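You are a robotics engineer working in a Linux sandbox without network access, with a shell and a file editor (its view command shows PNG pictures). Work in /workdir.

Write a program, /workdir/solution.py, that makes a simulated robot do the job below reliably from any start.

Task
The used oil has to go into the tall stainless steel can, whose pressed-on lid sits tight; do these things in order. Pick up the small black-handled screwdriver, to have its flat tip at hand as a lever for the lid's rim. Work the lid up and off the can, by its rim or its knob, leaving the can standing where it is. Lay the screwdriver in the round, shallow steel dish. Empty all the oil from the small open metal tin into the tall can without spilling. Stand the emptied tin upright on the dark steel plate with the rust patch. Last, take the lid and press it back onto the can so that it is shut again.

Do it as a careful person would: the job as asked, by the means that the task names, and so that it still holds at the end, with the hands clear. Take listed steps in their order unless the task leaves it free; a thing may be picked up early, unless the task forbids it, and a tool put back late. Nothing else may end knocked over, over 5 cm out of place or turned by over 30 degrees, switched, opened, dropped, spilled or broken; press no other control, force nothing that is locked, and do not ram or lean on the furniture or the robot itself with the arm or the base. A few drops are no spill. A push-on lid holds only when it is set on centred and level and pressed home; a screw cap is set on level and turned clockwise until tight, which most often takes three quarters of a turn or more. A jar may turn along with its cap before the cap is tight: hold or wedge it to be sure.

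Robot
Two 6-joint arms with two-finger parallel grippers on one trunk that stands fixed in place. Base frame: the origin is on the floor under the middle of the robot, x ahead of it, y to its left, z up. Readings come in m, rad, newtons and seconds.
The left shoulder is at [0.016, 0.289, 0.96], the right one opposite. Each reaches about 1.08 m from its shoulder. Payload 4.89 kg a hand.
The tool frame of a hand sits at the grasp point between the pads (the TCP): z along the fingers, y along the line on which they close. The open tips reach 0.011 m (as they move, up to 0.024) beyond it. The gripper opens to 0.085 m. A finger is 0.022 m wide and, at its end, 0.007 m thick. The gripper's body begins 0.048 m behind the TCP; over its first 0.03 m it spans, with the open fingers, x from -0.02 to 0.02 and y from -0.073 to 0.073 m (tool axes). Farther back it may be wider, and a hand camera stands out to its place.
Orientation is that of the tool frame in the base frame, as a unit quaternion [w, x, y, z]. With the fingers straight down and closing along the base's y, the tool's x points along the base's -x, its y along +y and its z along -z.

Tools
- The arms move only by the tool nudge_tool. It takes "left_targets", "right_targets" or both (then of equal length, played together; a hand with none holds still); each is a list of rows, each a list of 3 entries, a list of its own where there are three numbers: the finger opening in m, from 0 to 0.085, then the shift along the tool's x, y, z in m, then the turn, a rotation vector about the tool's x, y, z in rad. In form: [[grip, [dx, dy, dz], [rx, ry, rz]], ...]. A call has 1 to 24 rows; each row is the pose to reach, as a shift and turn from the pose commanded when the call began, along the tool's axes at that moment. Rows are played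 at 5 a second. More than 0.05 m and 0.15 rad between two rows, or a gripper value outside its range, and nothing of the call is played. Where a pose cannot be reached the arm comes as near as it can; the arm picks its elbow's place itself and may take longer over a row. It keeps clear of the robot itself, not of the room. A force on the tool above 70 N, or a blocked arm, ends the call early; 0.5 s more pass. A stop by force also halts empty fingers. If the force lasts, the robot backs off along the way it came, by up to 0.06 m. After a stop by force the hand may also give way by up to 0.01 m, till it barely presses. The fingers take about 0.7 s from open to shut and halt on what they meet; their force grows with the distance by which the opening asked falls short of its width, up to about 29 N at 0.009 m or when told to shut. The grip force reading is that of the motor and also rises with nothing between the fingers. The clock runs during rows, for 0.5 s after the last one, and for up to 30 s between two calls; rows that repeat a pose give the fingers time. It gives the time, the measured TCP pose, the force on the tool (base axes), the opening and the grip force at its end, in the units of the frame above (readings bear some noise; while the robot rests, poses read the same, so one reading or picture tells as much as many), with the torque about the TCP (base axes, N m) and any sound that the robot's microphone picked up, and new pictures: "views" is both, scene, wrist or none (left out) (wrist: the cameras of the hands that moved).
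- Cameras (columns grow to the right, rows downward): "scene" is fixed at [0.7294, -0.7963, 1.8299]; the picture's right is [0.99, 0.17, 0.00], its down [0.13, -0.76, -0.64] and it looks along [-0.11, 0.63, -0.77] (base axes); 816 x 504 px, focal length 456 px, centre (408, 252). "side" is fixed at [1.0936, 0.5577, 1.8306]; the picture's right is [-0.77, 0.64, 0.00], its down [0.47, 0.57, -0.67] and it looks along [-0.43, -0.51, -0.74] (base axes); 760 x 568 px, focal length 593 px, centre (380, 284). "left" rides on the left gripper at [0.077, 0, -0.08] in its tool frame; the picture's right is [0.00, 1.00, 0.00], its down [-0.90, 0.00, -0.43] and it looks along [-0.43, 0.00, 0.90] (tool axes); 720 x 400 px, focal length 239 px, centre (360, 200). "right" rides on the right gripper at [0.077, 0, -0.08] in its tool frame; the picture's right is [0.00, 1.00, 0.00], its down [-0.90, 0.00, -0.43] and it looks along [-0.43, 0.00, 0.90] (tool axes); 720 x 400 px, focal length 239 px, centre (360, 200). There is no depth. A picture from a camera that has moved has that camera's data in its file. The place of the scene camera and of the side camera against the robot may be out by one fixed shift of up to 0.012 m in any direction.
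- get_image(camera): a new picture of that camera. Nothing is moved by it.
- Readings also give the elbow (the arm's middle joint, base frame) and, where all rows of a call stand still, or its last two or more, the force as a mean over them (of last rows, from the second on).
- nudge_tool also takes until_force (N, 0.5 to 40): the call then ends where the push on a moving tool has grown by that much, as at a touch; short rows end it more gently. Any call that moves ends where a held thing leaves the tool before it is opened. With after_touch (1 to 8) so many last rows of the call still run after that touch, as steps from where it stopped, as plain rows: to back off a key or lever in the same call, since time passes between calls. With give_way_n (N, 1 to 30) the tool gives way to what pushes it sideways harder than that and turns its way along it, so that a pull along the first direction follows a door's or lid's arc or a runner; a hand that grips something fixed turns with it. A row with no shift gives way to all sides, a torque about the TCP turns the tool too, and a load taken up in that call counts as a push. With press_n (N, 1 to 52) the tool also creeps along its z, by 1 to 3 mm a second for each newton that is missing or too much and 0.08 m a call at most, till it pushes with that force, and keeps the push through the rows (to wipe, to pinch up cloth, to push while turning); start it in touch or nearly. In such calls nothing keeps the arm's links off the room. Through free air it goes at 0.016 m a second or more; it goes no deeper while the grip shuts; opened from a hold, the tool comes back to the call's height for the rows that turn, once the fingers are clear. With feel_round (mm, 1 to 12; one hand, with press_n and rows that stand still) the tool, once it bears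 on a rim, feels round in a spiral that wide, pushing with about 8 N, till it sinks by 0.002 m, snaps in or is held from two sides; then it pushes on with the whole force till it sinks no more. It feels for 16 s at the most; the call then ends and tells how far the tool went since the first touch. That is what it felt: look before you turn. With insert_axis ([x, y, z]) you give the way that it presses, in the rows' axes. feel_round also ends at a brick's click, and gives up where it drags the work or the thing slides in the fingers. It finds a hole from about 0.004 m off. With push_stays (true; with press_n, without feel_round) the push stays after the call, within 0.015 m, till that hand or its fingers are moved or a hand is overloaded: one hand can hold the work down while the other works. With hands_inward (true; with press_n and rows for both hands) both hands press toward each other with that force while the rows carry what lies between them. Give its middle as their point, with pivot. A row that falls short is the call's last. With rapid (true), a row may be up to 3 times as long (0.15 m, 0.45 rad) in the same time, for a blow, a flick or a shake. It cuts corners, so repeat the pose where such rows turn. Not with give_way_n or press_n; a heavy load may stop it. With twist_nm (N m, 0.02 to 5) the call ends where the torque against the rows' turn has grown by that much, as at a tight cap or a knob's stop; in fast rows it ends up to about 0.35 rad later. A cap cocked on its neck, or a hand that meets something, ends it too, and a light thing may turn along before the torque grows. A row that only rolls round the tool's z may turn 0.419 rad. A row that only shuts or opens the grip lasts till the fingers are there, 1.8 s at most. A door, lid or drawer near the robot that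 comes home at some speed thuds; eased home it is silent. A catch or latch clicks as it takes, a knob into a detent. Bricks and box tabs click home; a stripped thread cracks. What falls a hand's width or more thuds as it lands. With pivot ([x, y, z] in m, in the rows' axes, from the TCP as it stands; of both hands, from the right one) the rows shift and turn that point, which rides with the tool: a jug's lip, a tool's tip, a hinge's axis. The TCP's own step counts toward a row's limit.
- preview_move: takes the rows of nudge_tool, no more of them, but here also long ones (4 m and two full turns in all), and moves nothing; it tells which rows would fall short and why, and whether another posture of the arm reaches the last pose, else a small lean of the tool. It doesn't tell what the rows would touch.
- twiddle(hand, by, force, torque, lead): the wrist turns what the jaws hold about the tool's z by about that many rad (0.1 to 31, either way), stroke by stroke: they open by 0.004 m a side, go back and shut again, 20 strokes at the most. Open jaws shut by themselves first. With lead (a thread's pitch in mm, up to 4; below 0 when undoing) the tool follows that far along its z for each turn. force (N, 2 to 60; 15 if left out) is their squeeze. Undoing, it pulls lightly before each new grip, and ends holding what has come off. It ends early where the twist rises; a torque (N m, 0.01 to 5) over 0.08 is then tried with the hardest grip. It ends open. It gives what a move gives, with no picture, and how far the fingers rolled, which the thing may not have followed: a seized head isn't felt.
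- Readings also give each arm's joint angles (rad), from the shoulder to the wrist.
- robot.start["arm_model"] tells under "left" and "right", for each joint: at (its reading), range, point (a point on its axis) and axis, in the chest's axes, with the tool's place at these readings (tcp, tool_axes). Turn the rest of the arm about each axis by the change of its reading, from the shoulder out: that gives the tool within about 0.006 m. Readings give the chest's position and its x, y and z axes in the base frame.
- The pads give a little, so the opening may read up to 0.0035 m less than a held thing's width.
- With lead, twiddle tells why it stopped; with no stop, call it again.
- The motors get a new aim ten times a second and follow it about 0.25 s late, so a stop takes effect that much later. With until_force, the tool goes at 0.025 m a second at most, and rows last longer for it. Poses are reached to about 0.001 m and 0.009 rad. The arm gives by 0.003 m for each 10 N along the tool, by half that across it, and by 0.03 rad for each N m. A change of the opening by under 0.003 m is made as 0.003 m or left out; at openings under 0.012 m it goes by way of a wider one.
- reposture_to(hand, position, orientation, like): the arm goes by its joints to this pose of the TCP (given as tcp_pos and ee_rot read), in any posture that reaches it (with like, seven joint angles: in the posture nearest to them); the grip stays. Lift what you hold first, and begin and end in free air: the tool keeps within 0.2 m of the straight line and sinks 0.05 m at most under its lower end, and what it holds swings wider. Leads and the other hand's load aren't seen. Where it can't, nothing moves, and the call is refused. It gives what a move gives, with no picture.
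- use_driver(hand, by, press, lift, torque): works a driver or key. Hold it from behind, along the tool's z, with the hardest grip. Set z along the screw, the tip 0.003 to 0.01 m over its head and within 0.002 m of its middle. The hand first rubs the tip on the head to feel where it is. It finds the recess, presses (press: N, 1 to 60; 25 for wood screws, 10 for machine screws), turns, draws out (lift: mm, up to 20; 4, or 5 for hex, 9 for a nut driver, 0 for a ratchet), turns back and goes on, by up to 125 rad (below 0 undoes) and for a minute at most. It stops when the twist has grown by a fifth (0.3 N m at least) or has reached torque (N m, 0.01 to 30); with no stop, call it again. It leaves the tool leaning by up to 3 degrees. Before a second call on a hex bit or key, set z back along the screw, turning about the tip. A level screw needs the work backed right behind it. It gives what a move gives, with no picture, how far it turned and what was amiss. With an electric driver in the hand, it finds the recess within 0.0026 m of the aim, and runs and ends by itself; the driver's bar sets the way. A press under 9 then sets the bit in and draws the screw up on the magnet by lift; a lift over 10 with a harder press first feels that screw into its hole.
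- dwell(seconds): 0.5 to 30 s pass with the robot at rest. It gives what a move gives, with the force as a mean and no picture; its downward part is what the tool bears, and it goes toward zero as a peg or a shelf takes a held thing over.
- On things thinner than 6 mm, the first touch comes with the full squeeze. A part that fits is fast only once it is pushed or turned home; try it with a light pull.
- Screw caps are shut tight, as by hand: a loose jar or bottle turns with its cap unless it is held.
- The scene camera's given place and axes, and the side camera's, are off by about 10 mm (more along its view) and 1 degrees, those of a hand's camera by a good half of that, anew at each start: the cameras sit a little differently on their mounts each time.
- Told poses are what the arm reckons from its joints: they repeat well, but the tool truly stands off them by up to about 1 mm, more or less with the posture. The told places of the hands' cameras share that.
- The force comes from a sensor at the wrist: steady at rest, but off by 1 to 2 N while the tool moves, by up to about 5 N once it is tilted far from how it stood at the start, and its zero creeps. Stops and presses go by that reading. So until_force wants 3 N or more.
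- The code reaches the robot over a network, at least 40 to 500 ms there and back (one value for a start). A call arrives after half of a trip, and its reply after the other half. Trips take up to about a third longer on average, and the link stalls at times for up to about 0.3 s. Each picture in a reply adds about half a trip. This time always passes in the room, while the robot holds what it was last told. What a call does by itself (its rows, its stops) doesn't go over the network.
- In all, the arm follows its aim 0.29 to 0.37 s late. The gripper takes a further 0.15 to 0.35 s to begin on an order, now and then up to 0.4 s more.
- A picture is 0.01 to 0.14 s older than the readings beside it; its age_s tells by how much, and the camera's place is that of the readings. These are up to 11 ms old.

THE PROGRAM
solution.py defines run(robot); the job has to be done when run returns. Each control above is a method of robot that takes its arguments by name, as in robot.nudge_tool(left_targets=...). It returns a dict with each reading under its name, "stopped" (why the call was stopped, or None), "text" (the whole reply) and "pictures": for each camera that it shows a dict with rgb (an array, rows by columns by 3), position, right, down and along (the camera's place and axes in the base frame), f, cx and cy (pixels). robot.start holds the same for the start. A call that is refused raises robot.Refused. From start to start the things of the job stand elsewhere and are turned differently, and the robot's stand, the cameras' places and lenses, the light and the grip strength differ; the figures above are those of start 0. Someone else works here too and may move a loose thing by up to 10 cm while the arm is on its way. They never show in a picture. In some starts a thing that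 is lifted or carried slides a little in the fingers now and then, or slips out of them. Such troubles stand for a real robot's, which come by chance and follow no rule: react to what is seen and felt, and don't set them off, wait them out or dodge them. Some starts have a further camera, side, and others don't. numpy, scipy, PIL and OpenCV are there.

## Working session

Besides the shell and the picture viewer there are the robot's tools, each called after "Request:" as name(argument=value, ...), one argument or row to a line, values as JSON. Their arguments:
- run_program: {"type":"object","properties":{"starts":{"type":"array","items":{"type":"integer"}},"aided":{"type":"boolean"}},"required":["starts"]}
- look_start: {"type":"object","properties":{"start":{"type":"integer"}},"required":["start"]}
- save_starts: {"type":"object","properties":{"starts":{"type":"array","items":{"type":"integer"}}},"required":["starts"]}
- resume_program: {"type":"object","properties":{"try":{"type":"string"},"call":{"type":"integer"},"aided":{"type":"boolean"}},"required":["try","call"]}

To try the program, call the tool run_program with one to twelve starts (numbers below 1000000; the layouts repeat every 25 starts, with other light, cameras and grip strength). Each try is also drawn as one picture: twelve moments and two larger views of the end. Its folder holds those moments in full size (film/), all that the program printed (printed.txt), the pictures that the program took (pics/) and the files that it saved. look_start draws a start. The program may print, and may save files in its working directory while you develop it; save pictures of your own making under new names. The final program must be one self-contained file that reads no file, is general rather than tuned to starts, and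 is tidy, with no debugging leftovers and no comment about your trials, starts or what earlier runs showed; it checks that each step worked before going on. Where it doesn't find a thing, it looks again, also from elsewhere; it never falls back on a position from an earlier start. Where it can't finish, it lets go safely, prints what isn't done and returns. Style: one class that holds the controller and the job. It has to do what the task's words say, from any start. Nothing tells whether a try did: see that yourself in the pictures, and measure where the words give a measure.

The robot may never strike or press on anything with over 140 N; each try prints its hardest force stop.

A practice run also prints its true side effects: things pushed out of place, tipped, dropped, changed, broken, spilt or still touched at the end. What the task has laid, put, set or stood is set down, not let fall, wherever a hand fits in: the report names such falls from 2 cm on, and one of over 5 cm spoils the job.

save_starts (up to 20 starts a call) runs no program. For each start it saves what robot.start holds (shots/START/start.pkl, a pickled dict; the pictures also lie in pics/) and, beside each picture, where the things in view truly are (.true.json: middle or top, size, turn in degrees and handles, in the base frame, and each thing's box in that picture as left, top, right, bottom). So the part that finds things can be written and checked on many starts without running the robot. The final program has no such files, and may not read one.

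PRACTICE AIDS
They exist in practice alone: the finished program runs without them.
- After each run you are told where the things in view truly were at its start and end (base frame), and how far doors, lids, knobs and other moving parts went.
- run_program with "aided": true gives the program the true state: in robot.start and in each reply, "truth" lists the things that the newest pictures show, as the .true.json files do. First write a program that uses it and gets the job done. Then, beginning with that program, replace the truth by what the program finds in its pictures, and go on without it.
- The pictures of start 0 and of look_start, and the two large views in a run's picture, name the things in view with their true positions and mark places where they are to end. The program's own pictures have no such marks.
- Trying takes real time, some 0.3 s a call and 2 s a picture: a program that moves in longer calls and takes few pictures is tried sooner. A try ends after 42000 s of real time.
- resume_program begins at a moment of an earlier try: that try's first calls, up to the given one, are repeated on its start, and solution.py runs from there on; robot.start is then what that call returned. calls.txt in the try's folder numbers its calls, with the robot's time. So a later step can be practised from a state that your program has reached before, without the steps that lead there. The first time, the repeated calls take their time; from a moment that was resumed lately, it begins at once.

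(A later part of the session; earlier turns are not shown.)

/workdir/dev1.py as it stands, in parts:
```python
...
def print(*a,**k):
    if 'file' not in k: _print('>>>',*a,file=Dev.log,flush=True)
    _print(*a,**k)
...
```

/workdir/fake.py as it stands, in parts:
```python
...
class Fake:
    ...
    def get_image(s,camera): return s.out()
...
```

Request:
run_program(
  starts=[128,129,130,131,132,133,134,135,137,138,139,140],
)

```text
start 128: the program ran to its end; ended at 313 s after 157 calls; force stops 0; side effects: none; picture: runs/082_start128/film.png
truly, at the start (base frame, m): small screwdriver middle [0.61, -0.34, 0.886], turned 40.0 degrees; stainless rag can middle [0.71, 0.01, 0.971], turned -106.0 degrees; steel parts dish middle [0.621, -0.497, 0.901], turned -121.0 degrees; open oil tin middle [0.621, 0.227, 0.901], turned 53.0 degrees; rusty steel plate middle [0.683, 0.39, 0.885], turned 27.0 degrees; rag can lid middle [0.71, 0.01, 1.064], turned -106.0 degrees
truly, at the end (base frame, m): small screwdriver middle [0.616, -0.498, 0.9], turned -8.0 degrees; stainless rag can middle [0.714, 0.009, 0.971], turned -104.0 degrees; steel parts dish middle [0.621, -0.497, 0.901], turned -121.0 degrees; open oil tin middle [0.681, 0.391, 0.911], turned 72.0 degrees; rusty steel plate middle [0.683, 0.39, 0.885], turned 27.0 degrees; rag can lid middle [0.714, 0.009, 1.064], turned -107.0 degrees; aluminium workpiece middle [0.53, -0.765, 1.023], turned -90.0 degrees; vice jaw middle [0.518, -0.763, 0.955], slid to -0.0004 (shut -0.036, open 0.07); vice handle middle [0.424, -0.762, 0.933], turned to -39.4 degrees (shut 0.0, open 360.0)
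truly, parts that move: lamp lower arm turns from -10 (shut) to 14 (open) degrees: -0 at the start, -0 to -0 on the way, -0 at the end; vice jaw slides from -36 (shut) to 70 (open) mm: -0.4 at the start, -0.4 to -0.4 on the way, -0.4 at the end; vice tommy bar slides from 0 (shut) to 132 (open) mm: -0 at the start, -0 to -0 on the way, -0 at the end; vice handle turns from 0 (shut) to 360 (open) degrees: -39.4 at the start, -39.4 to -39.4 on the way, -39.4 at the end
The job is done.

start 129: the program ran to its end; ended at 383 s after 157 calls; force stops 0; side effects: none; picture: runs/082_start129/film.png
truly, at the start (base frame, m): small screwdriver middle [0.664, -0.06, 0.886], turned -173.0 degrees; stainless rag can middle [0.706, 0.235, 0.971], turned -139.0 degrees; steel parts dish middle [0.699, -0.345, 0.901], turned 125.0 degrees; open oil tin middle [0.617, 0.039, 0.901], turned 22.0 degrees; rusty steel plate middle [0.651, 0.422, 0.885], turned -146.0 degrees; rag can lid middle [0.706, 0.235, 1.064], turned -139.0 degrees
truly, at the end (base frame, m): small screwdriver middle [0.7, -0.345, 0.9], turned 7.0 degrees; stainless rag can middle [0.708, 0.235, 0.971], turned -138.0 degrees; steel parts dish middle [0.699, -0.345, 0.901], turned 125.0 degrees; open oil tin middle [0.651, 0.423, 0.911], turned 57.0 degrees; rusty steel plate middle [0.651, 0.422, 0.885], turned -146.0 degrees; rag can lid middle [0.708, 0.235, 1.064], turned -139.0 degrees; aluminium workpiece middle [0.53, -0.715, 1.023], turned -90.0 degrees; vice jaw middle [0.518, -0.713, 0.955], slid to -0.0004 (shut -0.036, open 0.07); vice handle middle [0.424, -0.712, 0.933], turned to -39.4 degrees (shut 0.0, open 360.0); vice tommy bar middle [0.421, -0.67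, 0.882], slid to -0.0 (shut 0.0, open 0.132)
truly, parts that move: vice jaw slides from -36 (shut) to 70 (open) mm: -0.4 at the start, -0.4 to -0.4 on the way, -0.4 at the end; lamp lower arm turns from -10 (shut) to 14 (open) degrees: -0 at the start, -0 to -0 on the way, -0 at the end; vice handle turns from 0 (shut) to 360 (open) degrees: -39.4 at the start, -39.4 to -39.4 on the way, -39.4 at the end; vice tommy bar slides from 0 (shut) to 132 (open) mm: -0 at the start, -0 to -0 on the way, -0 at the end
The job is done.

start 130: the program ran to its end; ended at 330 s after 164 calls; force stops 0; side effects: none; picture: runs/082_start130/film.png
truly, at the start (base frame, m): small screwdriver middle [0.578, -0.289, 0.886], turned -85.0 degrees; stainless rag can middle [0.649, -0.092, 0.971], turned 47.0 degrees; steel parts dish middle [0.686, -0.28, 0.901], turned 81.0 degrees; open oil tin middle [0.674, 0.133, 0.901], turned 49.0 degrees; rusty steel plate middle [0.624, 0.413, 0.885], turned 42.0 degrees; rag can lid middle [0.649, -0.092, 1.064], turned 47.0 degrees
truly, at the end (base frame, m): small screwdriver middle [0.686, -0.279, 0.9], turned -167.0 degrees; stainless rag can middle [0.65, -0.094, 0.971], turned 45.0 degrees; steel parts dish middle [0.686, -0.28, 0.901], turned 81.0 degrees; open oil tin middle [0.624, 0.413, 0.911], turned 74.0 degrees; rusty steel plate middle [0.624, 0.413, 0.885], turned 42.0 degrees; rag can lid middle [0.65, -0.094, 1.064], turned 67.0 degrees; aluminium workpiece middle [0.53, -0.815, 1.023], turned -90.0 degrees
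The job is done.

start 131: the program ran to its end; ended at 311 s after 160 calls; force stops 0; side effects: none; picture: runs/082_start131/film.png
truly, at the start (base frame, m): small screwdriver middle [0.642, -0.138, 0.886], turned 151.0 degrees; stainless rag can middle [0.733, 0.11, 0.971], turned -11.0 degrees; steel parts dish middle [0.765, -0.448, 0.901], turned 25.0 degrees; open oil tin middle [0.694, 0.376, 0.901], turned 27.0 degrees; rusty steel plate middle [0.657, 0.56, 0.885], turned 87.0 degrees; rag can lid middle [0.733, 0.11, 1.064], turned -11.0 degrees
truly, at the end (base frame, m): small screwdriver middle [0.765, -0.448, 0.9], turned -2.0 degrees; stainless rag can middle [0.735, 0.109, 0.971], turned -9.0 degrees; steel parts dish middle [0.765, -0.448, 0.901], turned 25.0 degrees; open oil tin middle [0.659, 0.56, 0.911], turned 45.0 degrees; rusty steel plate middle [0.657, 0.56, 0.885], turned 87.0 degrees; rag can lid middle [0.735, 0.109, 1.064], turned -9.0 degrees; aluminium workpiece middle [0.58, -0.715, 1.023], turned -90.0 degrees; vice jaw middle [0.568, -0.713, 0.955], slid to -0.0004 (shut -0.036, open 0.07); vice handle middle [0.474, -0.712, 0.933], turned to -39.4 degrees (shut 0.0, open 360.0); vice tommy bar middle [0.471, -0.67, 0.882], slid to -0.0 (shut 0.0, open 0.132)
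truly, parts that move: vice jaw slides from -36 (shut) to 70 (open) mm: -0.4 at the start, -0.4 to -0.4 on the way, -0.4 at the end; vice handle turns from 0 (shut) to 360 (open) degrees: -39.4 at the start, -39.4 to -39.4 on the way, -39.4 at the end; vice tommy bar slides from 0 (shut) to 132 (open) mm: -0 at the start, -0 to -0 on the way, -0 at the end; lamp lower arm turns from -10 (shut) to 14 (open) degrees: -0 at the start, -0 to -0 on the way, -0 at the end
The job is done.

start 132: the program ran to its end; ended at 380 s after 190 calls; force stops 0; side effects: none; picture: runs/082_start132/film.png
truly, at the start (base frame, m): small screwdriver middle [0.68, -0.138, 0.886], turned 20.0 degrees; stainless rag can middle [0.743, -0.019, 0.971], turned -138.0 degrees; steel parts dish middle [0.702, -0.391, 0.901], turned 45.0 degrees; open oil tin middle [0.758, 0.187, 0.901], turned -89.0 degrees; rusty steel plate middle [0.711, 0.383, 0.885], turned 172.0 degrees; rag can lid middle [0.743, -0.019, 1.064], turned -138.0 degrees
truly, at the end (base frame, m): small screwdriver middle [0.759, -0.216, 0.887], turned 29.0 degrees; stainless rag can middle [0.744, -0.022, 0.971], turned -138.0 degrees; steel parts dish middle [0.702, -0.391, 0.901], turned 45.0 degrees; open oil tin middle [0.758, 0.187, 0.901], turned -89.0 degrees; rusty steel plate middle [0.711, 0.383, 0.885], turned 172.0 degrees; rag can lid middle [0.979, -0.224, 0.902], turned -100.0 degrees; coarse buffing disc middle [0.935, -0.229, 0.885], turned -79.0 degrees; medium buffing disc middle [0.922, -0.335, 0.885], turned -90.0 degrees; rough steel block middle [0.93, -0.06, 0.895], turned -90.0 degrees; fine buffing disc middle [0.972, -0.375, 0.885], turned -90.0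 degrees; tarnished copper bar middle [1.045, -0.238, 0.888], turned -33.0 degrees; tarnished brass block middle [1.045, -0.315, 0.89], turned -128.0 degrees; tarnished steel bar middle [1.015, -0.48, 0.889], turned -82.0 degrees; plastic rinsing cup middle [1.105, 0.02, 0.918], turned -90.0 degrees; hardwood riser block middle [1.12, -0.47, 0.914], turned -95.0 degrees; safety goggles middle [1.225, -0.28, 0.917], turned -114.0 degrees
truly, parts that move: vice jaw slides from -36 (shut) to 70 (open) mm: -0.4 at the start, -0.4 to -0.4 on the way, -0.4 at the end; vice handle turns from 0 (shut) to 360 (open) degrees: -39.4 at the start, -39.4 to -39.4 on the way, -39.4 at the end
Trouble with picking up the screwdriver: the fingers missed the screwdriver.
Trouble with taking the lid off: the lid did not come to rest where it should.
Trouble with taking the lid off: the lid slipped out of the left hand.
Trouble with taking the lid off: the lid is not to be seen.
Trouble with taking the lid off: the lid seems to have been moved.
Trouble with taking the lid off: the lid seems to have been moved.
Trouble with taking the lid off: the fingers missed the lid.
Trouble with taking the lid off: the fingers missed the lid.
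Trouble with taking the lid off: the fingers missed the lid.
The right hand is not clear: the screwdriver slipped out of the right hand.
Not done: taking the lid off, laying the screwdriver in the dish, pouring the oil, standing the tin on the plate, shutting the can.

start 133: the program ran to its end; ended at 375 s after 182 calls; force stops 0; side effects: none; picture: runs/082_start133/film.png
truly, at the start (base frame, m): small screwdriver middle [0.658, -0.043, 0.886], turned 125.0 degrees; stainless rag can middle [0.794, 0.124, 0.971], turned 20.0 degrees; steel parts dish middle [0.651, -0.238, 0.901], turned 152.0 degrees; open oil tin middle [0.605, 0.04, 0.901], turned -1.0 degrees; rusty steel plate middle [0.7, 0.447, 0.885], turned 45.0 degrees; rag can lid middle [0.794, 0.124, 1.064], turned 20.0 degrees
truly, at the end (base frame, m): small screwdriver middle [0.654, -0.242, 0.901], turned 17.0 degrees; stainless rag can middle [0.797, 0.122, 0.971], turned 21.0 degrees; steel parts dish middle [0.651, -0.238, 0.901], turned 152.0 degrees; open oil tin middle [0.698, 0.449, 0.911], turned 33.0 degrees; rusty steel plate middle [0.7, 0.447, 0.885], turned 45.0 degrees; rag can lid middle [0.797, 0.122, 1.064], turned 21.0 degrees; aluminium workpiece middle [0.53, -0.715, 1.023], turned -90.0 degrees; vice jaw middle [0.518, -0.713, 0.955], slid to -0.0004 (shut -0.036, open 0.07); vice handle middle [0.424, -0.712, 0.933], turned to -39.4 degrees (shut 0.0, open 360.0); vice tommy bar middle [0.421, -0.67, 0.882], slid to -0.0 (shut 0.0, open 0.132)
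truly, parts that move: vice jaw slides from -36 (shut) to 70 (open) mm: -0.4 at the start, -0.4 to -0.4 on the way, -0.4 at the end; lamp lower arm turns from -10 (shut) to 14 (open) degrees: -0 at the start, -0 to -0 on the way, -0 at the end; vice handle turns from 0 (shut) to 360 (open) degrees: -39.4 at the start, -39.4 to -39.4 on the way, -39.4 at the end; vice tommy bar slides from 0 (shut) to 132 (open) mm: -0 at the start, -0 to -0 on the way, -0 at the end
Trouble with picking up the screwdriver: the fingers missed the screwdriver.
The job is done.

start 134: the program ran to its end; ended at 375 s after 163 calls; force stops 0; side effects: none; picture: runs/082_start134/film.png
truly, at the start (base frame, m): small screwdriver middle [0.742, -0.104, 0.886], turned -16.0 degrees; stainless rag can middle [0.799, 0.018, 0.971], turned 170.0 degrees; steel parts dish middle [0.779, -0.432, 0.901], turned -120.0 degrees; open oil tin middle [0.733, 0.192, 0.901], turned -17.0 degrees; rusty steel plate middle [0.754, 0.52, 0.885], turned -66.0 degrees; rag can lid middle [0.799, 0.018, 1.064], turned 170.0 degrees
truly, at the end (base frame, m): small screwdriver middle [0.779, -0.423, 0.9], turned -1.0 degrees; stainless rag can middle [0.805, 0.013, 0.971], turned 170.0 degrees; steel parts dish middle [0.779, -0.432, 0.901], turned -120.0 degrees; open oil tin middle [0.759, 0.51, 0.911], turned 12.0 degrees; rusty steel plate middle [0.754, 0.52, 0.885], turned -66.0 degrees; rag can lid middle [0.805, 0.013, 1.064], turned 170.0 degrees; aluminium workpiece middle [0.58, -0.765, 1.023], turned -90.0 degrees; vice jaw middle [0.568, -0.762, 0.955], slid to -0.0004 (shut -0.036, open 0.07); vice handle middle [0.474, -0.762, 0.933], turned to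 -39.4 degrees (shut 0.0, open 360.0)
truly, parts that move: vice jaw slides from -36 (shut) to 70 (open) mm: -0.4 at the start, -0.4 to -0.4 on the way, -0.4 at the end; vice handle turns from 0 (shut) to 360 (open) degrees: -39.4 at the start, -39.4 to -39.4 on the way, -39.4 at the end
The job is done.

start 135: the program ran to its end; ended at 325 s after 152 calls; force stops 0; side effects: none; picture: runs/082_start135/film.png
truly, at the start (base frame, m): small screwdriver middle [0.74, -0.075, 0.886], turned 57.0 degrees; stainless rag can middle [0.796, 0.16, 0.971], turned 10.0 degrees; steel parts dish middle [0.73, -0.347, 0.901], turned 80.0 degrees; open oil tin middle [0.644, 0.247, 0.901], turned 32.0 degrees; rusty steel plate middle [0.815, 0.513, 0.885], turned -74.0 degrees; rag can lid middle [0.796, 0.16, 1.064], turned 10.0 degrees
truly, at the end (base frame, m): small screwdriver middle [0.732, -0.347, 0.9], turned 6.0 degrees; stainless rag can middle [0.799, 0.158, 0.971], turned 13.0 degrees; steel parts dish middle [0.73, -0.347, 0.901], turned 80.0 degrees; open oil tin middle [0.814, 0.513, 0.911], turned 55.0 degrees; rusty steel plate middle [0.815, 0.513, 0.885], turned -74.0 degrees; rag can lid middle [0.799, 0.158, 1.064], turned 12.0 degrees; aluminium workpiece middle [0.58, -0.715, 1.023], turned -90.0 degrees; vice jaw middle [0.568, -0.713, 0.955], slid to -0.0004 (shut -0.036, open 0.07); vice handle middle [0.474, -0.712, 0.933], turned to -39.4 degrees (shut 0.0, open 360.0); vice tommy bar middle [0.471, -0.67, 0.882], slid to -0.0 (shut 0.0, open 0.132)
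truly, parts that move: vice jaw slides from -36 (shut) to 70 (open) mm: -0.4 at the start, -0.4 to -0.4 on the way, -0.4 at the end; vice handle turns from 0 (shut) to 360 (open) degrees: -39.4 at the start, -39.4 to -39.4 on the way, -39.4 at the end; vice tommy bar slides from 0 (shut) to 132 (open) mm: -0 at the start, -0 to -0 on the way, -0 at the end; lamp lower arm turns from -10 (shut) to 14 (open) degrees: -0 at the start, -0 to -0 on the way, -0 at the end
The job is done.

start 137: the program ran to its end; ended at 395 s after 159 calls; force stops 0; side effects: none; picture: runs/082_start137/film.png
truly, at the start (base frame, m): small screwdriver middle [0.695, -0.218, 0.886], turned -162.0 degrees; stainless rag can middle [0.79, -0.003, 0.971], turned -72.0 degrees; steel parts dish middle [0.759, -0.519, 0.901], turned -48.0 degrees; open oil tin middle [0.709, 0.207, 0.901], turned -169.0 degrees; rusty steel plate middle [0.687, 0.549, 0.885], turned 20.0 degrees; rag can lid middle [0.79, -0.003, 1.064], turned -72.0 degrees
truly, at the end (base frame, m): small screwdriver middle [0.761, -0.519, 0.9], turned -8.0 degrees; stainless rag can middle [0.791, -0.003, 0.971], turned -73.0 degrees; steel parts dish middle [0.759, -0.519, 0.901], turned -48.0 degrees; open oil tin middle [0.686, 0.548, 0.911], turned -139.0 degrees; rusty steel plate middle [0.687, 0.549, 0.885], turned 20.0 degrees; rag can lid middle [0.791, -0.003, 1.064], turned -73.0 degrees; aluminium workpiece middle [0.58, -0.765, 1.023], turned -90.0 degrees; vice jaw middle [0.568, -0.763, 0.955], slid to -0.0004 (shut -0.036, open 0.07); vice handle middle [0.474, -0.762, 0.933], turned to -39.4 degrees (shut 0.0, open 360.0)
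truly, parts that move: vice jaw slides from -36 (shut) to 70 (open) mm: -0.4 at the start, -0.4 to -0.4 on the way, -0.4 at the end; vice tommy bar slides from 0 (shut) to 132 (open) mm: -0 at the start, -0 to -0 on the way, -0 at the end; vice handle turns from 0 (shut) to 360 (open) degrees: -39.4 at the start, -39.4 to -39.4 on the way, -39.4 at the end
The job is done.

start 138: the program ran to its end; ended at 344 s after 157 calls; force stops 0; side effects: none; picture: runs/082_start138/film.png
truly, at the start (base frame, m): small screwdriver middle [0.698, -0.159, 0.886], turned -95.0 degrees; stainless rag can middle [0.774, -0.01, 0.971], turned -78.0 degrees; steel parts dish middle [0.693, -0.343, 0.901], turned -156.0 degrees; open oil tin middle [0.647, 0.195, 0.901], turned 64.0 degrees; rusty steel plate middle [0.703, 0.503, 0.885], turned 49.0 degrees; rag can lid middle [0.774, -0.01, 1.064], turned -78.0 degrees
truly, at the end (base frame, m): small screwdriver middle [0.695, -0.342, 0.9], turned -173.0 degrees; stainless rag can middle [0.776, -0.012, 0.971], turned -76.0 degrees; steel parts dish middle [0.693, -0.343, 0.901], turned -156.0 degrees; open oil tin middle [0.706, 0.507, 0.911], turned 92.0 degrees; rusty steel plate middle [0.703, 0.503, 0.885], turned 49.0 degrees; rag can lid middle [0.776, -0.012, 1.064], turned -101.0 degrees; aluminium workpiece middle [0.58, -0.715, 1.023], turned -90.0 degrees; vice jaw middle [0.568, -0.713, 0.955], slid to -0.0004 (shut -0.036, open 0.07); vice handle middle [0.474, -0.712, 0.933], turned to -39.4 degrees (shut 0.0, open 360.0); vice tommy bar middle [0.471, -0.67, 0.882], slid to -0.0 (shut 0.0, open 0.132)
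truly, parts that move: vice jaw slides from -36 (shut) to 70 (open) mm: -0.4 at the start, -0.4 to -0.4 on the way, -0.4 at the end; vice handle turns from 0 (shut) to 360 (open) degrees: -39.4 at the start, -39.4 to -39.4 on the way, -39.4 at the end; vice tommy bar slides from 0 (shut) to 132 (open) mm: -0 at the start, -0 to -0 on the way, -0 at the end; lamp lower arm turns from -10 (shut) to 14 (open) degrees: -0 at the start, -0 to -0 on the way, -0 at the end
The job is done.

start 139: the program ran to its end; ended at 244 s after 98 calls; force stops 0; side effects: none; picture: runs/082_start139/film.png
truly, at the start (base frame, m): small screwdriver middle [0.719, -0.207, 0.886], turned 96.0 degrees; stainless rag can middle [0.884, 0.038, 0.971], turned 175.0 degrees; steel parts dish middle [0.757, -0.433, 0.901], turned 139.0 degrees; open oil tin middle [0.72, 0.074, 0.901], turned 96.0 degrees; rusty steel plate middle [0.811, 0.405, 0.885], turned -41.0 degrees; rag can lid middle [0.884, 0.038, 1.064], turned 175.0 degrees
truly, at the end (base frame, m): small screwdriver middle [0.891, -0.206, 0.887], turned 81.0 degrees; stainless rag can middle [0.884, 0.038, 0.971], turned 175.0 degrees; steel parts dish middle [0.757, -0.433, 0.901], turned 139.0 degrees; open oil tin middle [0.72, 0.074, 0.901], turned 96.0 degrees; rusty steel plate middle [0.811, 0.405, 0.885], turned -41.0 degrees; rag can lid middle [0.884, 0.038, 1.064], turned 175.0 degrees
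truly, parts that move: vice jaw slides from -36 (shut) to 70 (open) mm: -0.4 at the start, -0.4 to -0.4 on the way, -0.4 at the end
Trouble with taking the lid off: the screwdriver slipped out of the right hand.
Trouble with taking the lid off: the screwdriver slipped out of the right hand.
Trouble with taking the lid off: the right hand did not get where it was sent.
Trouble with taking the lid off: the right hand did not get where it was sent.
Trouble with taking the lid off: the right hand did not get where it was sent.
Trouble with taking the lid off: the right hand did not get where it was sent.
Trouble with taking the lid off: the right hand did not get where it was sent.
Trouble with taking the lid off: the right hand did not get where it was sent.
Not done: taking the lid off, laying the screwdriver in the dish, pouring the oil, standing the tin on the plate, shutting the can.

start 140: the program ran to its end; ended at 341 s after 155 calls; force stops 0; side effects: none; picture: runs/082_start140/film.png
truly, at the start (base frame, m): small screwdriver middle [0.741, -0.317, 0.886], turned -142.0 degrees; stainless rag can middle [0.779, -0.039, 0.971], turned 138.0 degrees; steel parts dish middle [0.725, -0.534, 0.901], turned 114.0 degrees; open oil tin middle [0.647, 0.178, 0.901], turned 96.0 degrees; rusty steel plate middle [0.768, 0.328, 0.885], turned 22.0 degrees; rag can lid middle [0.779, -0.039, 1.064], turned 138.0 degrees
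truly, at the end (base frame, m): small screwdriver middle [0.725, -0.533, 0.9], turned -10.0 degrees; stainless rag can middle [0.781, -0.04, 0.971], turned 137.0 degrees; steel parts dish middle [0.725, -0.534, 0.901], turned 114.0 degrees; open oil tin middle [0.768, 0.329, 0.911], turned 111.0 degrees; rusty steel plate middle [0.768, 0.328, 0.885], turned 22.0 degrees; rag can lid middle [0.781, -0.04, 1.064], turned 137.0 degrees
truly, parts that move: vice jaw slides from -36 (shut) to 70 (open) mm: -0.4 at the start, -0.4 to -0.4 on the way, -0.4 at the end; vice tommy bar slides from 0 (shut) to 132 (open) mm: -0 at the start, -0 to -0 on the way, -0 at the end; vice handle turns from 0 (shut) to 360 (open) degrees: -39.4 at the start, -39.4 to -39.4 on the way, -39.4 at the end
The job is done.
```

View /workdir/runs/082_start132/film.png

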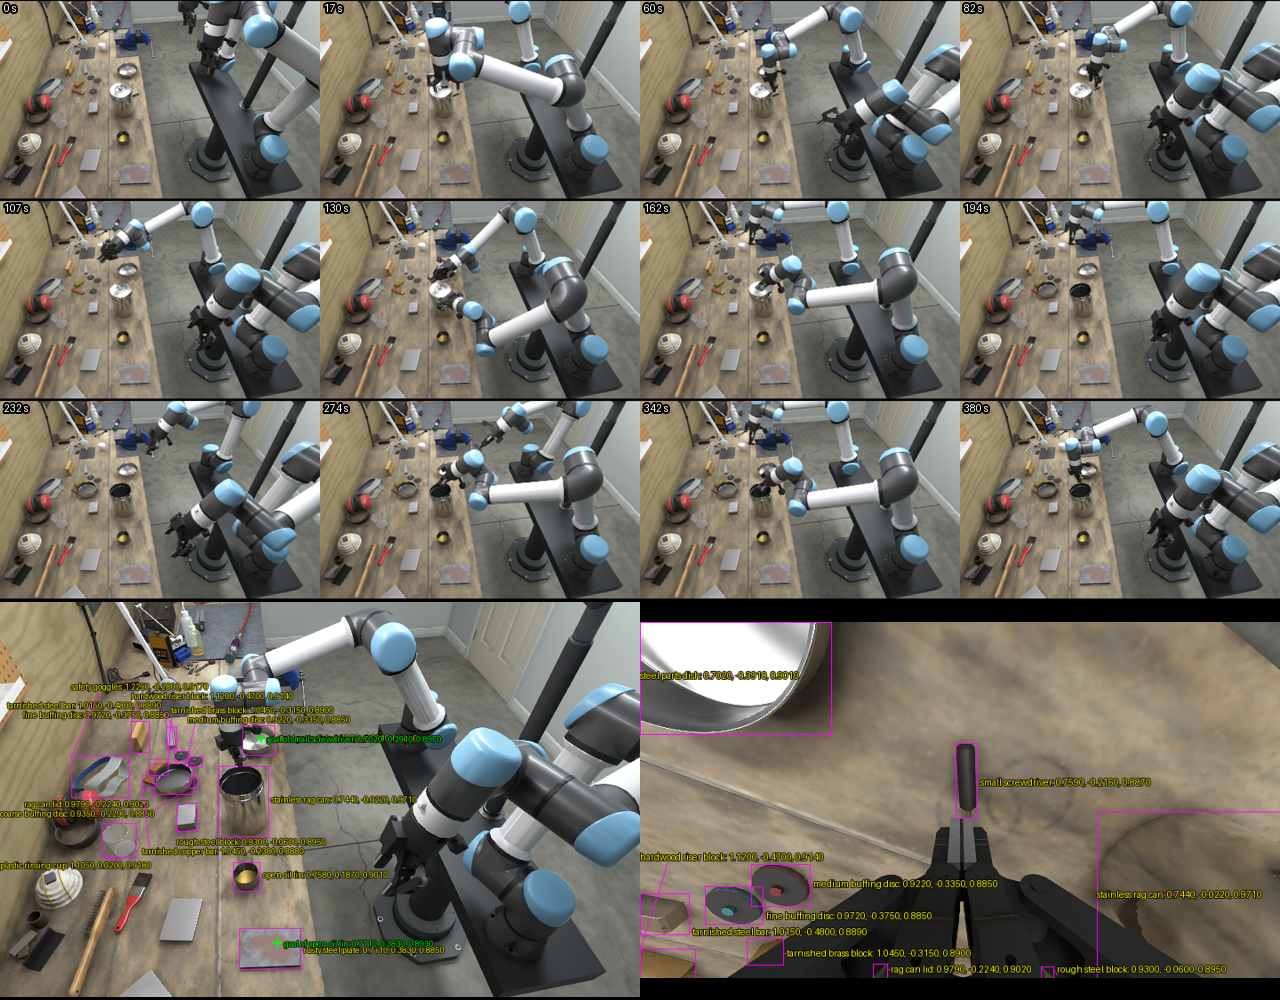

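View /workdir/runs/082_start139/film.png

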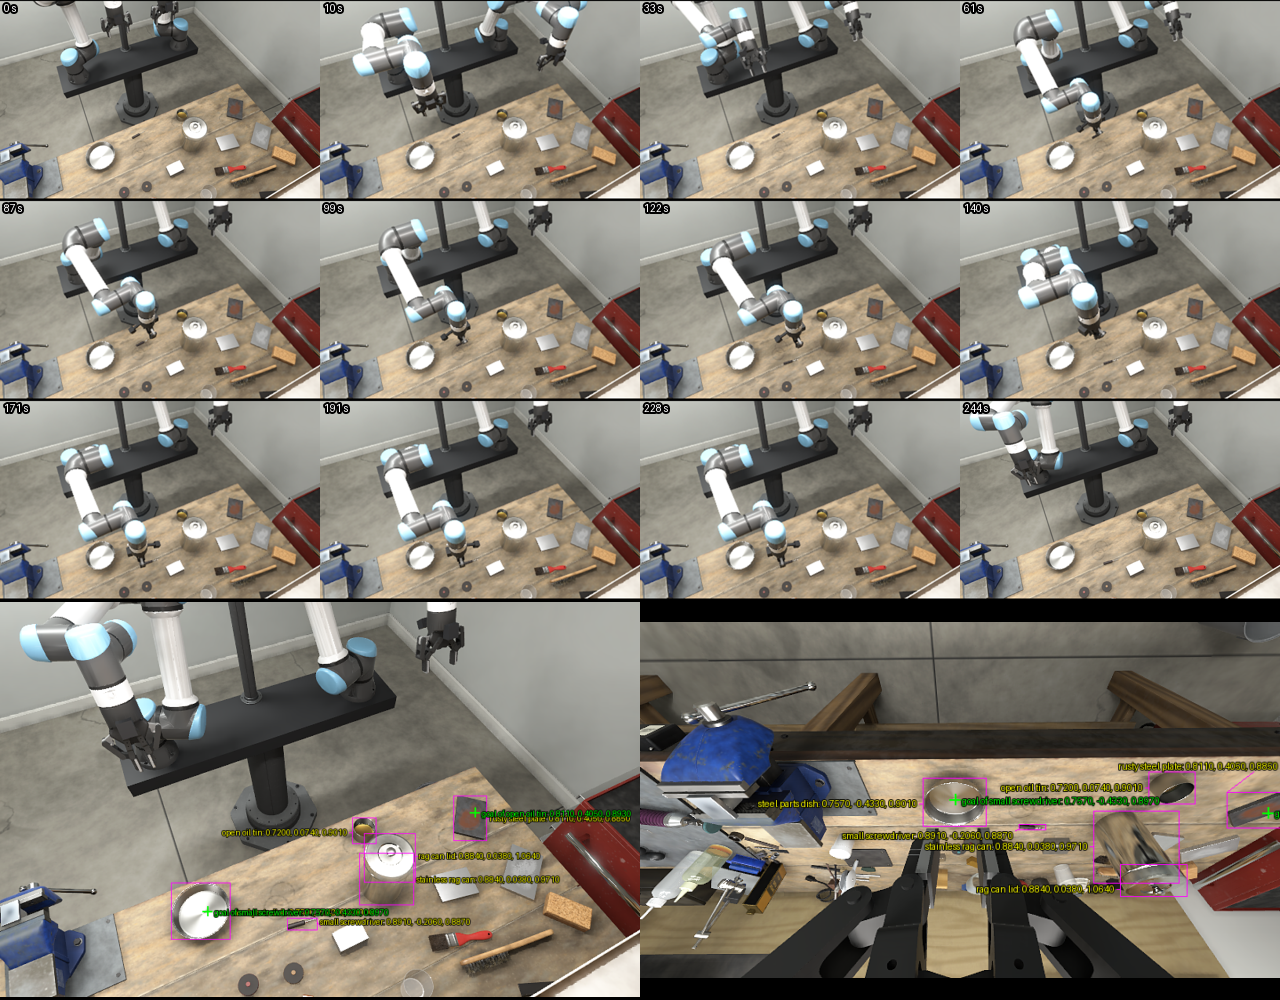

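```bash
cd /workdir && for s in 132 139; do echo == $s; tail -n +26 runs/082_start$s/calls.txt | awk '{printf "%s:%s%s ",$1,$2,($4=="nudge_tool"?"":substr($4,1,1))}'; echo; ls runs/082_start$s/pics | grep png | tr '\n' ' '; echo; done
```

```text
== 132
26:54.2 27:55.6 28:56.9d 29:57.1g 30:60.0 31:62.9 32:64.2d 33:65.9 34:67.9 35:73.2 36:77.8 37:82.3 38:83.6d 39:83.8g 40:88.8 41:90.0d 42:90.3g 43:93.7 44:96.6 45:97.9d 46:99.6 47:101.3 48:106.7 49:110.4 50:111.7d 51:112.0g 52:115.6 53:117.2 54:119.8 55:121.5 56:123.4 57:125.0 58:126.7 59:128.4 60:130.2 61:133.1 62:134.7 63:137.2 64:138.3 65:139.7 66:145.1 67:148.8 68:150.1d 69:150.4g 70:152.2 71:153.4d 72:153.7g 73:156.2 74:157.5d 75:159.4 76:161.0 77:162.2d 78:164.2 79:165.4d 80:166.9 81:172.7 82:174.1 83:176.3 84:177.9 85:179.2 86:180.7 87:182.5 88:184.0 89:189.4 90:193.8 91:195.3 92:196.8 93:201.7 94:202.9d 95:203.2g 96:205.4 97:206.6d 98:206.9g 99:209.5 100:210.8d 101:211.1g 102:214.3 103:215.5d 104:215.8g 105:220.6 106:222.2 107:223.7 108:229.4 109:230.6d 110:230.9g 111:232.3d 112:232.5g 113:236.0 114:237.3d 115:237.5g 116:238.9d 117:239.1g 118:243.6 119:244.9d 120:245.2g 121:246.6d 122:246.8g 123:250.3 124:251.6d 125:251.9g 126:253.3d 127:253.6g 128:257.5 129:258.8d 130:259.0g 131:260.5d 132:260.7g 133:268.9 134:270.2d 135:270.5g 136:272.3 137:273.5d 138:273.8g 139:278.5 140:283.9 141:285.4 142:289.9 143:291.2d 144:291.5g 145:293.3 146:294.5d 147:294.8g 148:298.9 149:300.5 150:302.1 151:306.6 152:307.9d 153:308.1g 154:310.1 155:311.3d 156:311.6g 157:314.1 158:315.4d 159:317.5 160:319.6 161:323.6 162:325.1 163:326.7 164:331.1 165:332.3d 166:332.6g 167:334.3 168:335.6d 169:335.8g 170:338.4 171:339.6d 172:341.6 173:343.7 174:347.7 175:349.2 176:350.8 177:355.3 178:356.5d 179:356.8g 180:358.6 181:359.8d 182:360.1g 183:362.6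 184:363.9d 185:366.0 186:367.9 187:371.9 188:373.4 189:375.0 190:379.4 
000_left.png 000_right.png 000_scene.png 000_side.png 003_left.png 006_right.png 010_left.png 012_right.png 016_left.png 018_right.png 022_left.png 024_right.png 028_left.png 030_right.png 035_right.png 049_right.png 053_right.png 064_left.png 087_left.png 091_left.png 118_left.png 122_left.png 125_left.png 128_left.png 135_left.png 138_right.png 141_left.png 143_right.png 147_left.png 149_right.png 152_left.png 154_right.png 158_left.png 160_right.png 163_left.png 167_left.png 174_left.png 177_left.png 184_left.png 187_left.png 198_left.png 201_left.png 212_left.png 216_left.png 
== 139
26:56.0 27:57.4d 28:57.8g 29:61.4 30:64.3 31:65.7d 32:67.5 33:69.3 34:71.0 35:76.4 36:81.4 37:87.4 38:88.8d 39:89.2g 40:93.8 41:95.2d 42:95.5g 43:99.0 44:102.0 45:103.3d 46:105.1 47:106.9 48:108.8 49:110.4 50:115.5 51:121.1 52:122.4d 53:122.8g 54:130.1 55:133.1 56:134.5d 57:134.8g 58:139.8 59:141.3 60:142.9 61:146.6 62:152.1 63:153.4d 64:153.8g 65:158.7 66:160.3 67:161.9 68:165.4 69:170.8 70:172.2d 71:172.6g 72:177.6 73:179.2 74:180.8 75:184.5 76:190.0 77:191.3d 78:191.7g 79:196.8 80:198.4 81:200.0 82:203.8 83:209.0 84:210.4d 85:210.7g 86:215.7 87:217.2 88:218.8 89:222.3 90:227.8 91:229.1d 92:229.5g 93:234.3 94:235.9 95:237.4 96:241.0 97:242.5 98:244.1 
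000_left.png 000_right.png 000_scene.png 000_side.png 003_left.png 006_right.png 010_left.png 012_right.png 016_left.png 018_right.png 022_left.png 024_right.png 028_left.png 030_right.png 034_right.png 049_right.png 053_right.png 068_right.png 073_right.png 082_right.png 091_right.png 100_right.png 108_right.png 117_right.png 
```

```bash
cd /workdir && cat > probe2.py <<'E'
import numpy as np, cv2
def run(robot):
    def show(r):
        t=r.get('truth')
        if isinstance(t,dict): t=t.get('things',t)
        for x in t or []:
            if 'can lid' in x['name'] or 'screwdriver' in x['name']: print('   ',x['name'],x['centre'],x['yaw'],x['tilt'],x.get('foot_top_z'))
    r=robot.start; print(r['text'][:300].split('\n')[0], r['stopped'])
    for h in ('left','right'): print(h,r[h+'_tcp_pos'],r[h+'_ee_rot'],r[h+'_ft_force'],r[h+'_finger_gap'],r[h+'_joint angles'])
    show(r)
    for c in ('left','scene'):
        r=robot.get_image(camera=c); cv2.imwrite(c+'.png',np.asarray(r['pictures'][c]['rgb'])[...,::-1])
    show(r)
E
cp probe2.py solution.py
```

```text
(no output)
```

Request:
resume_program(
  try="082_start132",
  call=83,
  aided=true,
)

```text
start 132: the program ran to its end; ended at 177 s after 2 calls; force stops 0; side effects: small driver is still touched; picture: runs/083_start132/film.png
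truly, at the start (base frame, m): small screwdriver middle [0.68, -0.138, 0.886], turned 20.0 degrees; stainless rag can middle [0.743, -0.019, 0.971], turned -138.0 degrees; steel parts dish middle [0.702, -0.391, 0.901], turned 45.0 degrees; open oil tin middle [0.758, 0.187, 0.901], turned -89.0 degrees; rusty steel plate middle [0.711, 0.383, 0.885], turned 172.0 degrees; rag can lid middle [0.743, -0.019, 1.064], turned -138.0 degrees
truly, at the end (base frame, m): small screwdriver middle [0.802, -0.483, 1.085], turned 0.0 degrees; stainless rag can middle [0.745, -0.023, 0.971], turned -138.0 degrees; steel parts dish middle [0.702, -0.391, 0.901], turned 45.0 degrees; open oil tin middle [0.758, 0.187, 0.901], turned -89.0 degrees; rusty steel plate middle [0.711, 0.383, 0.885], turned 172.0 degrees; rag can lid middle [0.699, -0.219, 0.905], turned -148.0 degrees; coarse buffing disc middle [0.945, -0.225, 0.885], turned -90.0 degrees; medium buffing disc middle [0.922, -0.335, 0.885], turned -90.0 degrees; rough steel block middle [0.93, -0.06, 0.895], turned -90.0 degrees; fine buffing disc middle [0.972, -0.375, 0.885], turned -90.0 degrees; tarnished steel bar middle [1.015, -0.48, 0.889], turned -82.0 degrees; chalk jar lid middle [0.893, -0.729, 0.933], turned -90.0 degrees; chalk dust jar middle [0.893, -0.729, 0.909], turned -90.0 degrees; tarnished copper bar middle [1.045, -0.238, 0.888], turned -33.0 degrees; aluminium workpiece middle [0.58, -0.765, 1.023], turned -90.0 degrees; tarnished brass block middle [1.045, -0.315, 0.89], turned -128.0 degrees
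truly, parts that move: vice jaw slides from -36 (shut) to 70 (open) mm: -0.4 at the start, -0.4 to -0.4 on the way, -0.4 at the end; vice handle turns from 0 (shut) to 360 (open) degrees: -39.4 at the start, -39.4 to -39.4 on the way, -39.4 at the end
time_s: 176.3 None
left [0.6946, -0.2152, 0.9486] [0.354, 0.351, 0.854, -0.147] [-2.1, -0.2, -1.6] 0.0224 [0.6, 0.81, 0.0, 1.307, 2.897, 1.442, -0.126]
right [0.79, -0.4825, 1.1] [0.173, 0.0, 0.985, -0.002] [-0.9, 0.5, -0.1] 0.0128 [-0.302, 0.374, 0.0, 1.353, 2.059, 1.473, -0.284]
    small screwdriver [0.802, -0.483, 1.085] 0.0 137 [1.063, 1.107]
    rag can lid [0.699, -0.219, 0.905] -148.0 1 [0.882, 0.928]
    small screwdriver [0.802, -0.483, 1.085] 0.0 137 [1.063, 1.107]
    rag can lid [0.699, -0.219, 0.905] -148.0 1 [0.882, 0.928]
```

Request:
resume_program(
  try="082_start139",
  call=58,
  aided=true,
)

```text
start 139: the program ran to its end; ended at 141 s after 2 calls; force stops 0; side effects: none; picture: runs/084_start139/film.png
truly, at the start (base frame, m): small screwdriver middle [0.719, -0.207, 0.886], turned 96.0 degrees; stainless rag can middle [0.884, 0.038, 0.971], turned 175.0 degrees; steel parts dish middle [0.757, -0.433, 0.901], turned 139.0 degrees; open oil tin middle [0.72, 0.074, 0.901], turned 96.0 degrees; rusty steel plate middle [0.811, 0.405, 0.885], turned -41.0 degrees; rag can lid middle [0.884, 0.038, 1.064], turned 175.0 degrees
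truly, at the end (base frame, m): small screwdriver middle [0.891, -0.206, 0.887], turned 81.0 degrees; stainless rag can middle [0.884, 0.038, 0.971], turned 175.0 degrees; steel parts dish middle [0.757, -0.433, 0.901], turned 139.0 degrees; open oil tin middle [0.72, 0.074, 0.901], turned 96.0 degrees; rusty steel plate middle [0.811, 0.405, 0.885], turned -41.0 degrees; rag can lid middle [0.884, 0.038, 1.064], turned 175.0 degrees; coarse buffing disc middle [0.995, -0.275, 0.885], turned -90.0 degrees; rough steel block middle [0.98, -0.11, 0.895], turned -90.0 degrees; medium buffing disc middle [0.972, -0.385, 0.885], turned -90.0 degrees; fine buffing disc middle [1.022, -0.425, 0.885], turned -90.0 degrees; tarnished copper bar middle [1.095, -0.288, 0.888], turned -33.0 degrees; tarnished brass block middle [1.095, -0.365, 0.89], turned -128.0 degrees
truly, parts that move: vice jaw slides from -36 (shut) to 70 (open) mm: -0.4 at the start, -0.4 to -0.4 on the way, -0.4 at the end
time_s: 139.8 None
left [0.4801, 0.4201, 1.2199] [0.174, 0.001, 0.985, 0.001] [0.6, -0.2, 0.5] 0.0853 [-0.407, -0.415, 0.0, 1.815, 1.723, 1.436, -0.389]
right [0.8368, -0.2553, 1.1682] [0.002, 0.506, 0.862, 0.003] [-0.1, 0.1, 0.7] 0.0224 [0.038, 0.946, 0.0, 0.087, 1.038, 1.567, 1.1]
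    small screwdriver [0.891, -0.206, 0.887] 81.0 34 [0.878, 0.895]
    rag can lid [0.884, 0.038, 1.064] 175.0 0 [1.042, 1.086]
    small screwdriver [0.891, -0.206, 0.887] 81.0 34 [0.878, 0.895]
    rag can lid [0.884, 0.038, 1.064] 175.0 0 [1.042, 1.086]
```

```bash
cd /workdir && for f in $(grep -l -E "(lid|tin) slipped" runs/*/printed.txt); do echo "${f#runs/}: $(grep -E 'slipped|done' $f | sed 's/Trouble with //; s/ out of the .* hand//' | tr '\n' '|' | cut -c1-200)"; done; echo; grep -l -E "job is done|Not done" runs/*/printed.txt | wc -l; grep -h "screwdriver slipped" runs/*/printed.txt | sort | uniq -c; cat tg.py | head -50
```

```text
030_start100/printed.txt: pouring the oil: the tin slipped.|The job is done.|
031_start12/printed.txt: taking the lid off: the lid slipped.|standing the tin on the plate: the tin slipped.|The job is done.|
039_start20/printed.txt: standing the tin on the plate: the tin slipped.|The job is done.|
039_start21/printed.txt: The left hand is not clear: the tin slipped.|Not done: standing the tin on the plate, shutting the can.|
040_start21/printed.txt: shutting the can: the lid slipped.|The job is done.|
040_start44/printed.txt: laying the screwdriver in the dish: the screwdriver slipped.|standing the tin on the plate: the tin slipped.|The job is done.|
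041_start45/printed.txt: laying the screwdriver in the dish: the screwdriver slipped.|standing the tin on the plate: the tin slipped.|standing the tin on the plate: the tin slipped.|The job is done.|
041_start46/printed.txt: taking the lid off: the screwdriver slipped.|taking the lid off: the lid slipped.|laying the screwdriver in the dish: the screwdriver slipped.|standing the tin on the plate: the tin slipped.|standing 
041_start47/printed.txt: taking the lid off: the screwdriver slipped.|taking the lid off: the screwdriver slipped.|standing the tin on the plate: the tin slipped.|shutting the can: the lid slipped.|The job is done.|
041_start48/printed.txt: taking the lid off: the lid slipped.|The right hand is not clear: the screwdriver slipped.|Not done: taking the lid off, laying the screwdriver in the dish, pouring the oil, standing the tin on the pl
041_start49/printed.txt: taking the lid off: the screwdriver slipped.|taking the lid off: the lid slipped.|taking the lid off: the lid slipped.|laying the screwdriver in the dish: the screwdriver slipped.|laying the screwdriv
041_start50/printed.txt: taking the lid off: the lid slipped.|taking the lid off: the lid slipped.|standing the tin on the plate: the tin slipped.|The job is done.|
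045_start53/printed.txt: standing the tin on the plate: the tin slipped.|shutting the can: the lid slipped.|The job is done.|
045_start60/printed.txt: pouring the oil: the tin slipped.|standing the tin on the plate: the tin slipped.|The job is done.|
045_start61/printed.txt: shutting the can: the lid slipped.|The job is done.|
052_start114/printed.txt: pouring the oil: the tin slipped.|The job is done.|
052_start116/printed.txt: shutting the can: the lid slipped.|Not done: shutting the can.|
053_start116/printed.txt: shutting the can: the lid slipped.|The job is done.|
053_start120/printed.txt: taking the lid off: the screwdriver slipped.|shutting the can: the lid slipped.|shutting the can: the lid slipped.|The job is done.|
053_start123/printed.txt: shutting the can: the lid slipped.|The job is done.|
058_start116/printed.txt:     raise RuntimeError(f"the {name} slipped")|RuntimeError: the lid slipped|
064_start120/printed.txt: taking the lid off: the screwdriver slipped.|standing the tin on the plate: the tin slipped.|standing the tin on the plate: the tin slipped.|standing the tin on the plate: the tin slipped.|standing th
080_start61/printed.txt: pouring the oil: the tin slipped.|The job is done.|
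082_start132/printed.txt: taking the lid off: the lid slipped.|The right hand is not clear: the screwdriver slipped.|Not done: taking the lid off, laying the screwdriver in the dish, pouring the oil, standing the tin on the pl

97
      1 RuntimeError: the screwdriver slipped out of the right hand
      3 The right hand is not clear: the screwdriver slipped out of the right hand.
      8 Trouble with laying the screwdriver in the dish: the screwdriver slipped out of the right hand.
      1 Trouble with picking up the screwdriver: the screwdriver slipped out of the right hand.
     13 Trouble with taking the lid off: the screwdriver slipped out of the right hand.
     18 lay the screwdriver slipped out of the right hand
      1 take the screwdriver slipped out of the right hand
from off import *
import collections
rng=np.random.default_rng(0); C=collections.defaultdict(list)
class Stop(Exception): pass
for k in range(150):
    n=k%25; s=job(n); th=truth(n)
    for nm,key in KEY.items():
        c=get(th,key)['centre']; s.places[nm]=at(c,LID_SEAT if nm=='lid' else BENCH)
    s.corner=np.array([min(s.places[o][0] for o in('screwdriver','tin'))-0.045,0.6,BENCH])
    while True:
        r=rng.uniform(0.066,0.13); h=s.places['can']+heading(rng.uniform(170,350))*r; a=rng.uniform(0,360)
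        ends=[h+heading(a)*t for t in np.linspace(-0.024,0.057,9)]
        if min(apart(e,s.places['can']) for e in ends)>0.065 and all(min(apart(e,s.places[o]) for e in ends)>SIZES[o][0]+0.01 for o in('tin','dish')) and h[0]>s.corner[0]+0.03: break
    s.turns['screwdriver']=a; s.places['screwdriver']=h; foot=h+heading(a)*0.0085
    m=lambda ax:s.approach_merit('right','screwdriver',foot,ax,0.022)
    res='none'
    if max(map(m,s.driver_ways([0],(0,5,-5,10,-10))))>=0.1: res='plain'
    else:
        for L in ((0,),(10,-10),(16,-16)):
            if any(m(ax)>0.05 for ax in s.driver_ways((0,20,-20,35,-35,-50,-62),L)): res=L[0]; break
    if res=='none':
        def go(*a): raise Stop
        s.go=go
        try: s.shove_driver()
        except Stop: res='shove'
        except RuntimeError: print(k,(h-s.places['can']).round(3),round(a),s.places['can'],s.corner[0])
    C[res].append(round(r,3))
for k,v in C.items(): print(k,len(v),np.percentile(v,(0,50,100)))
```

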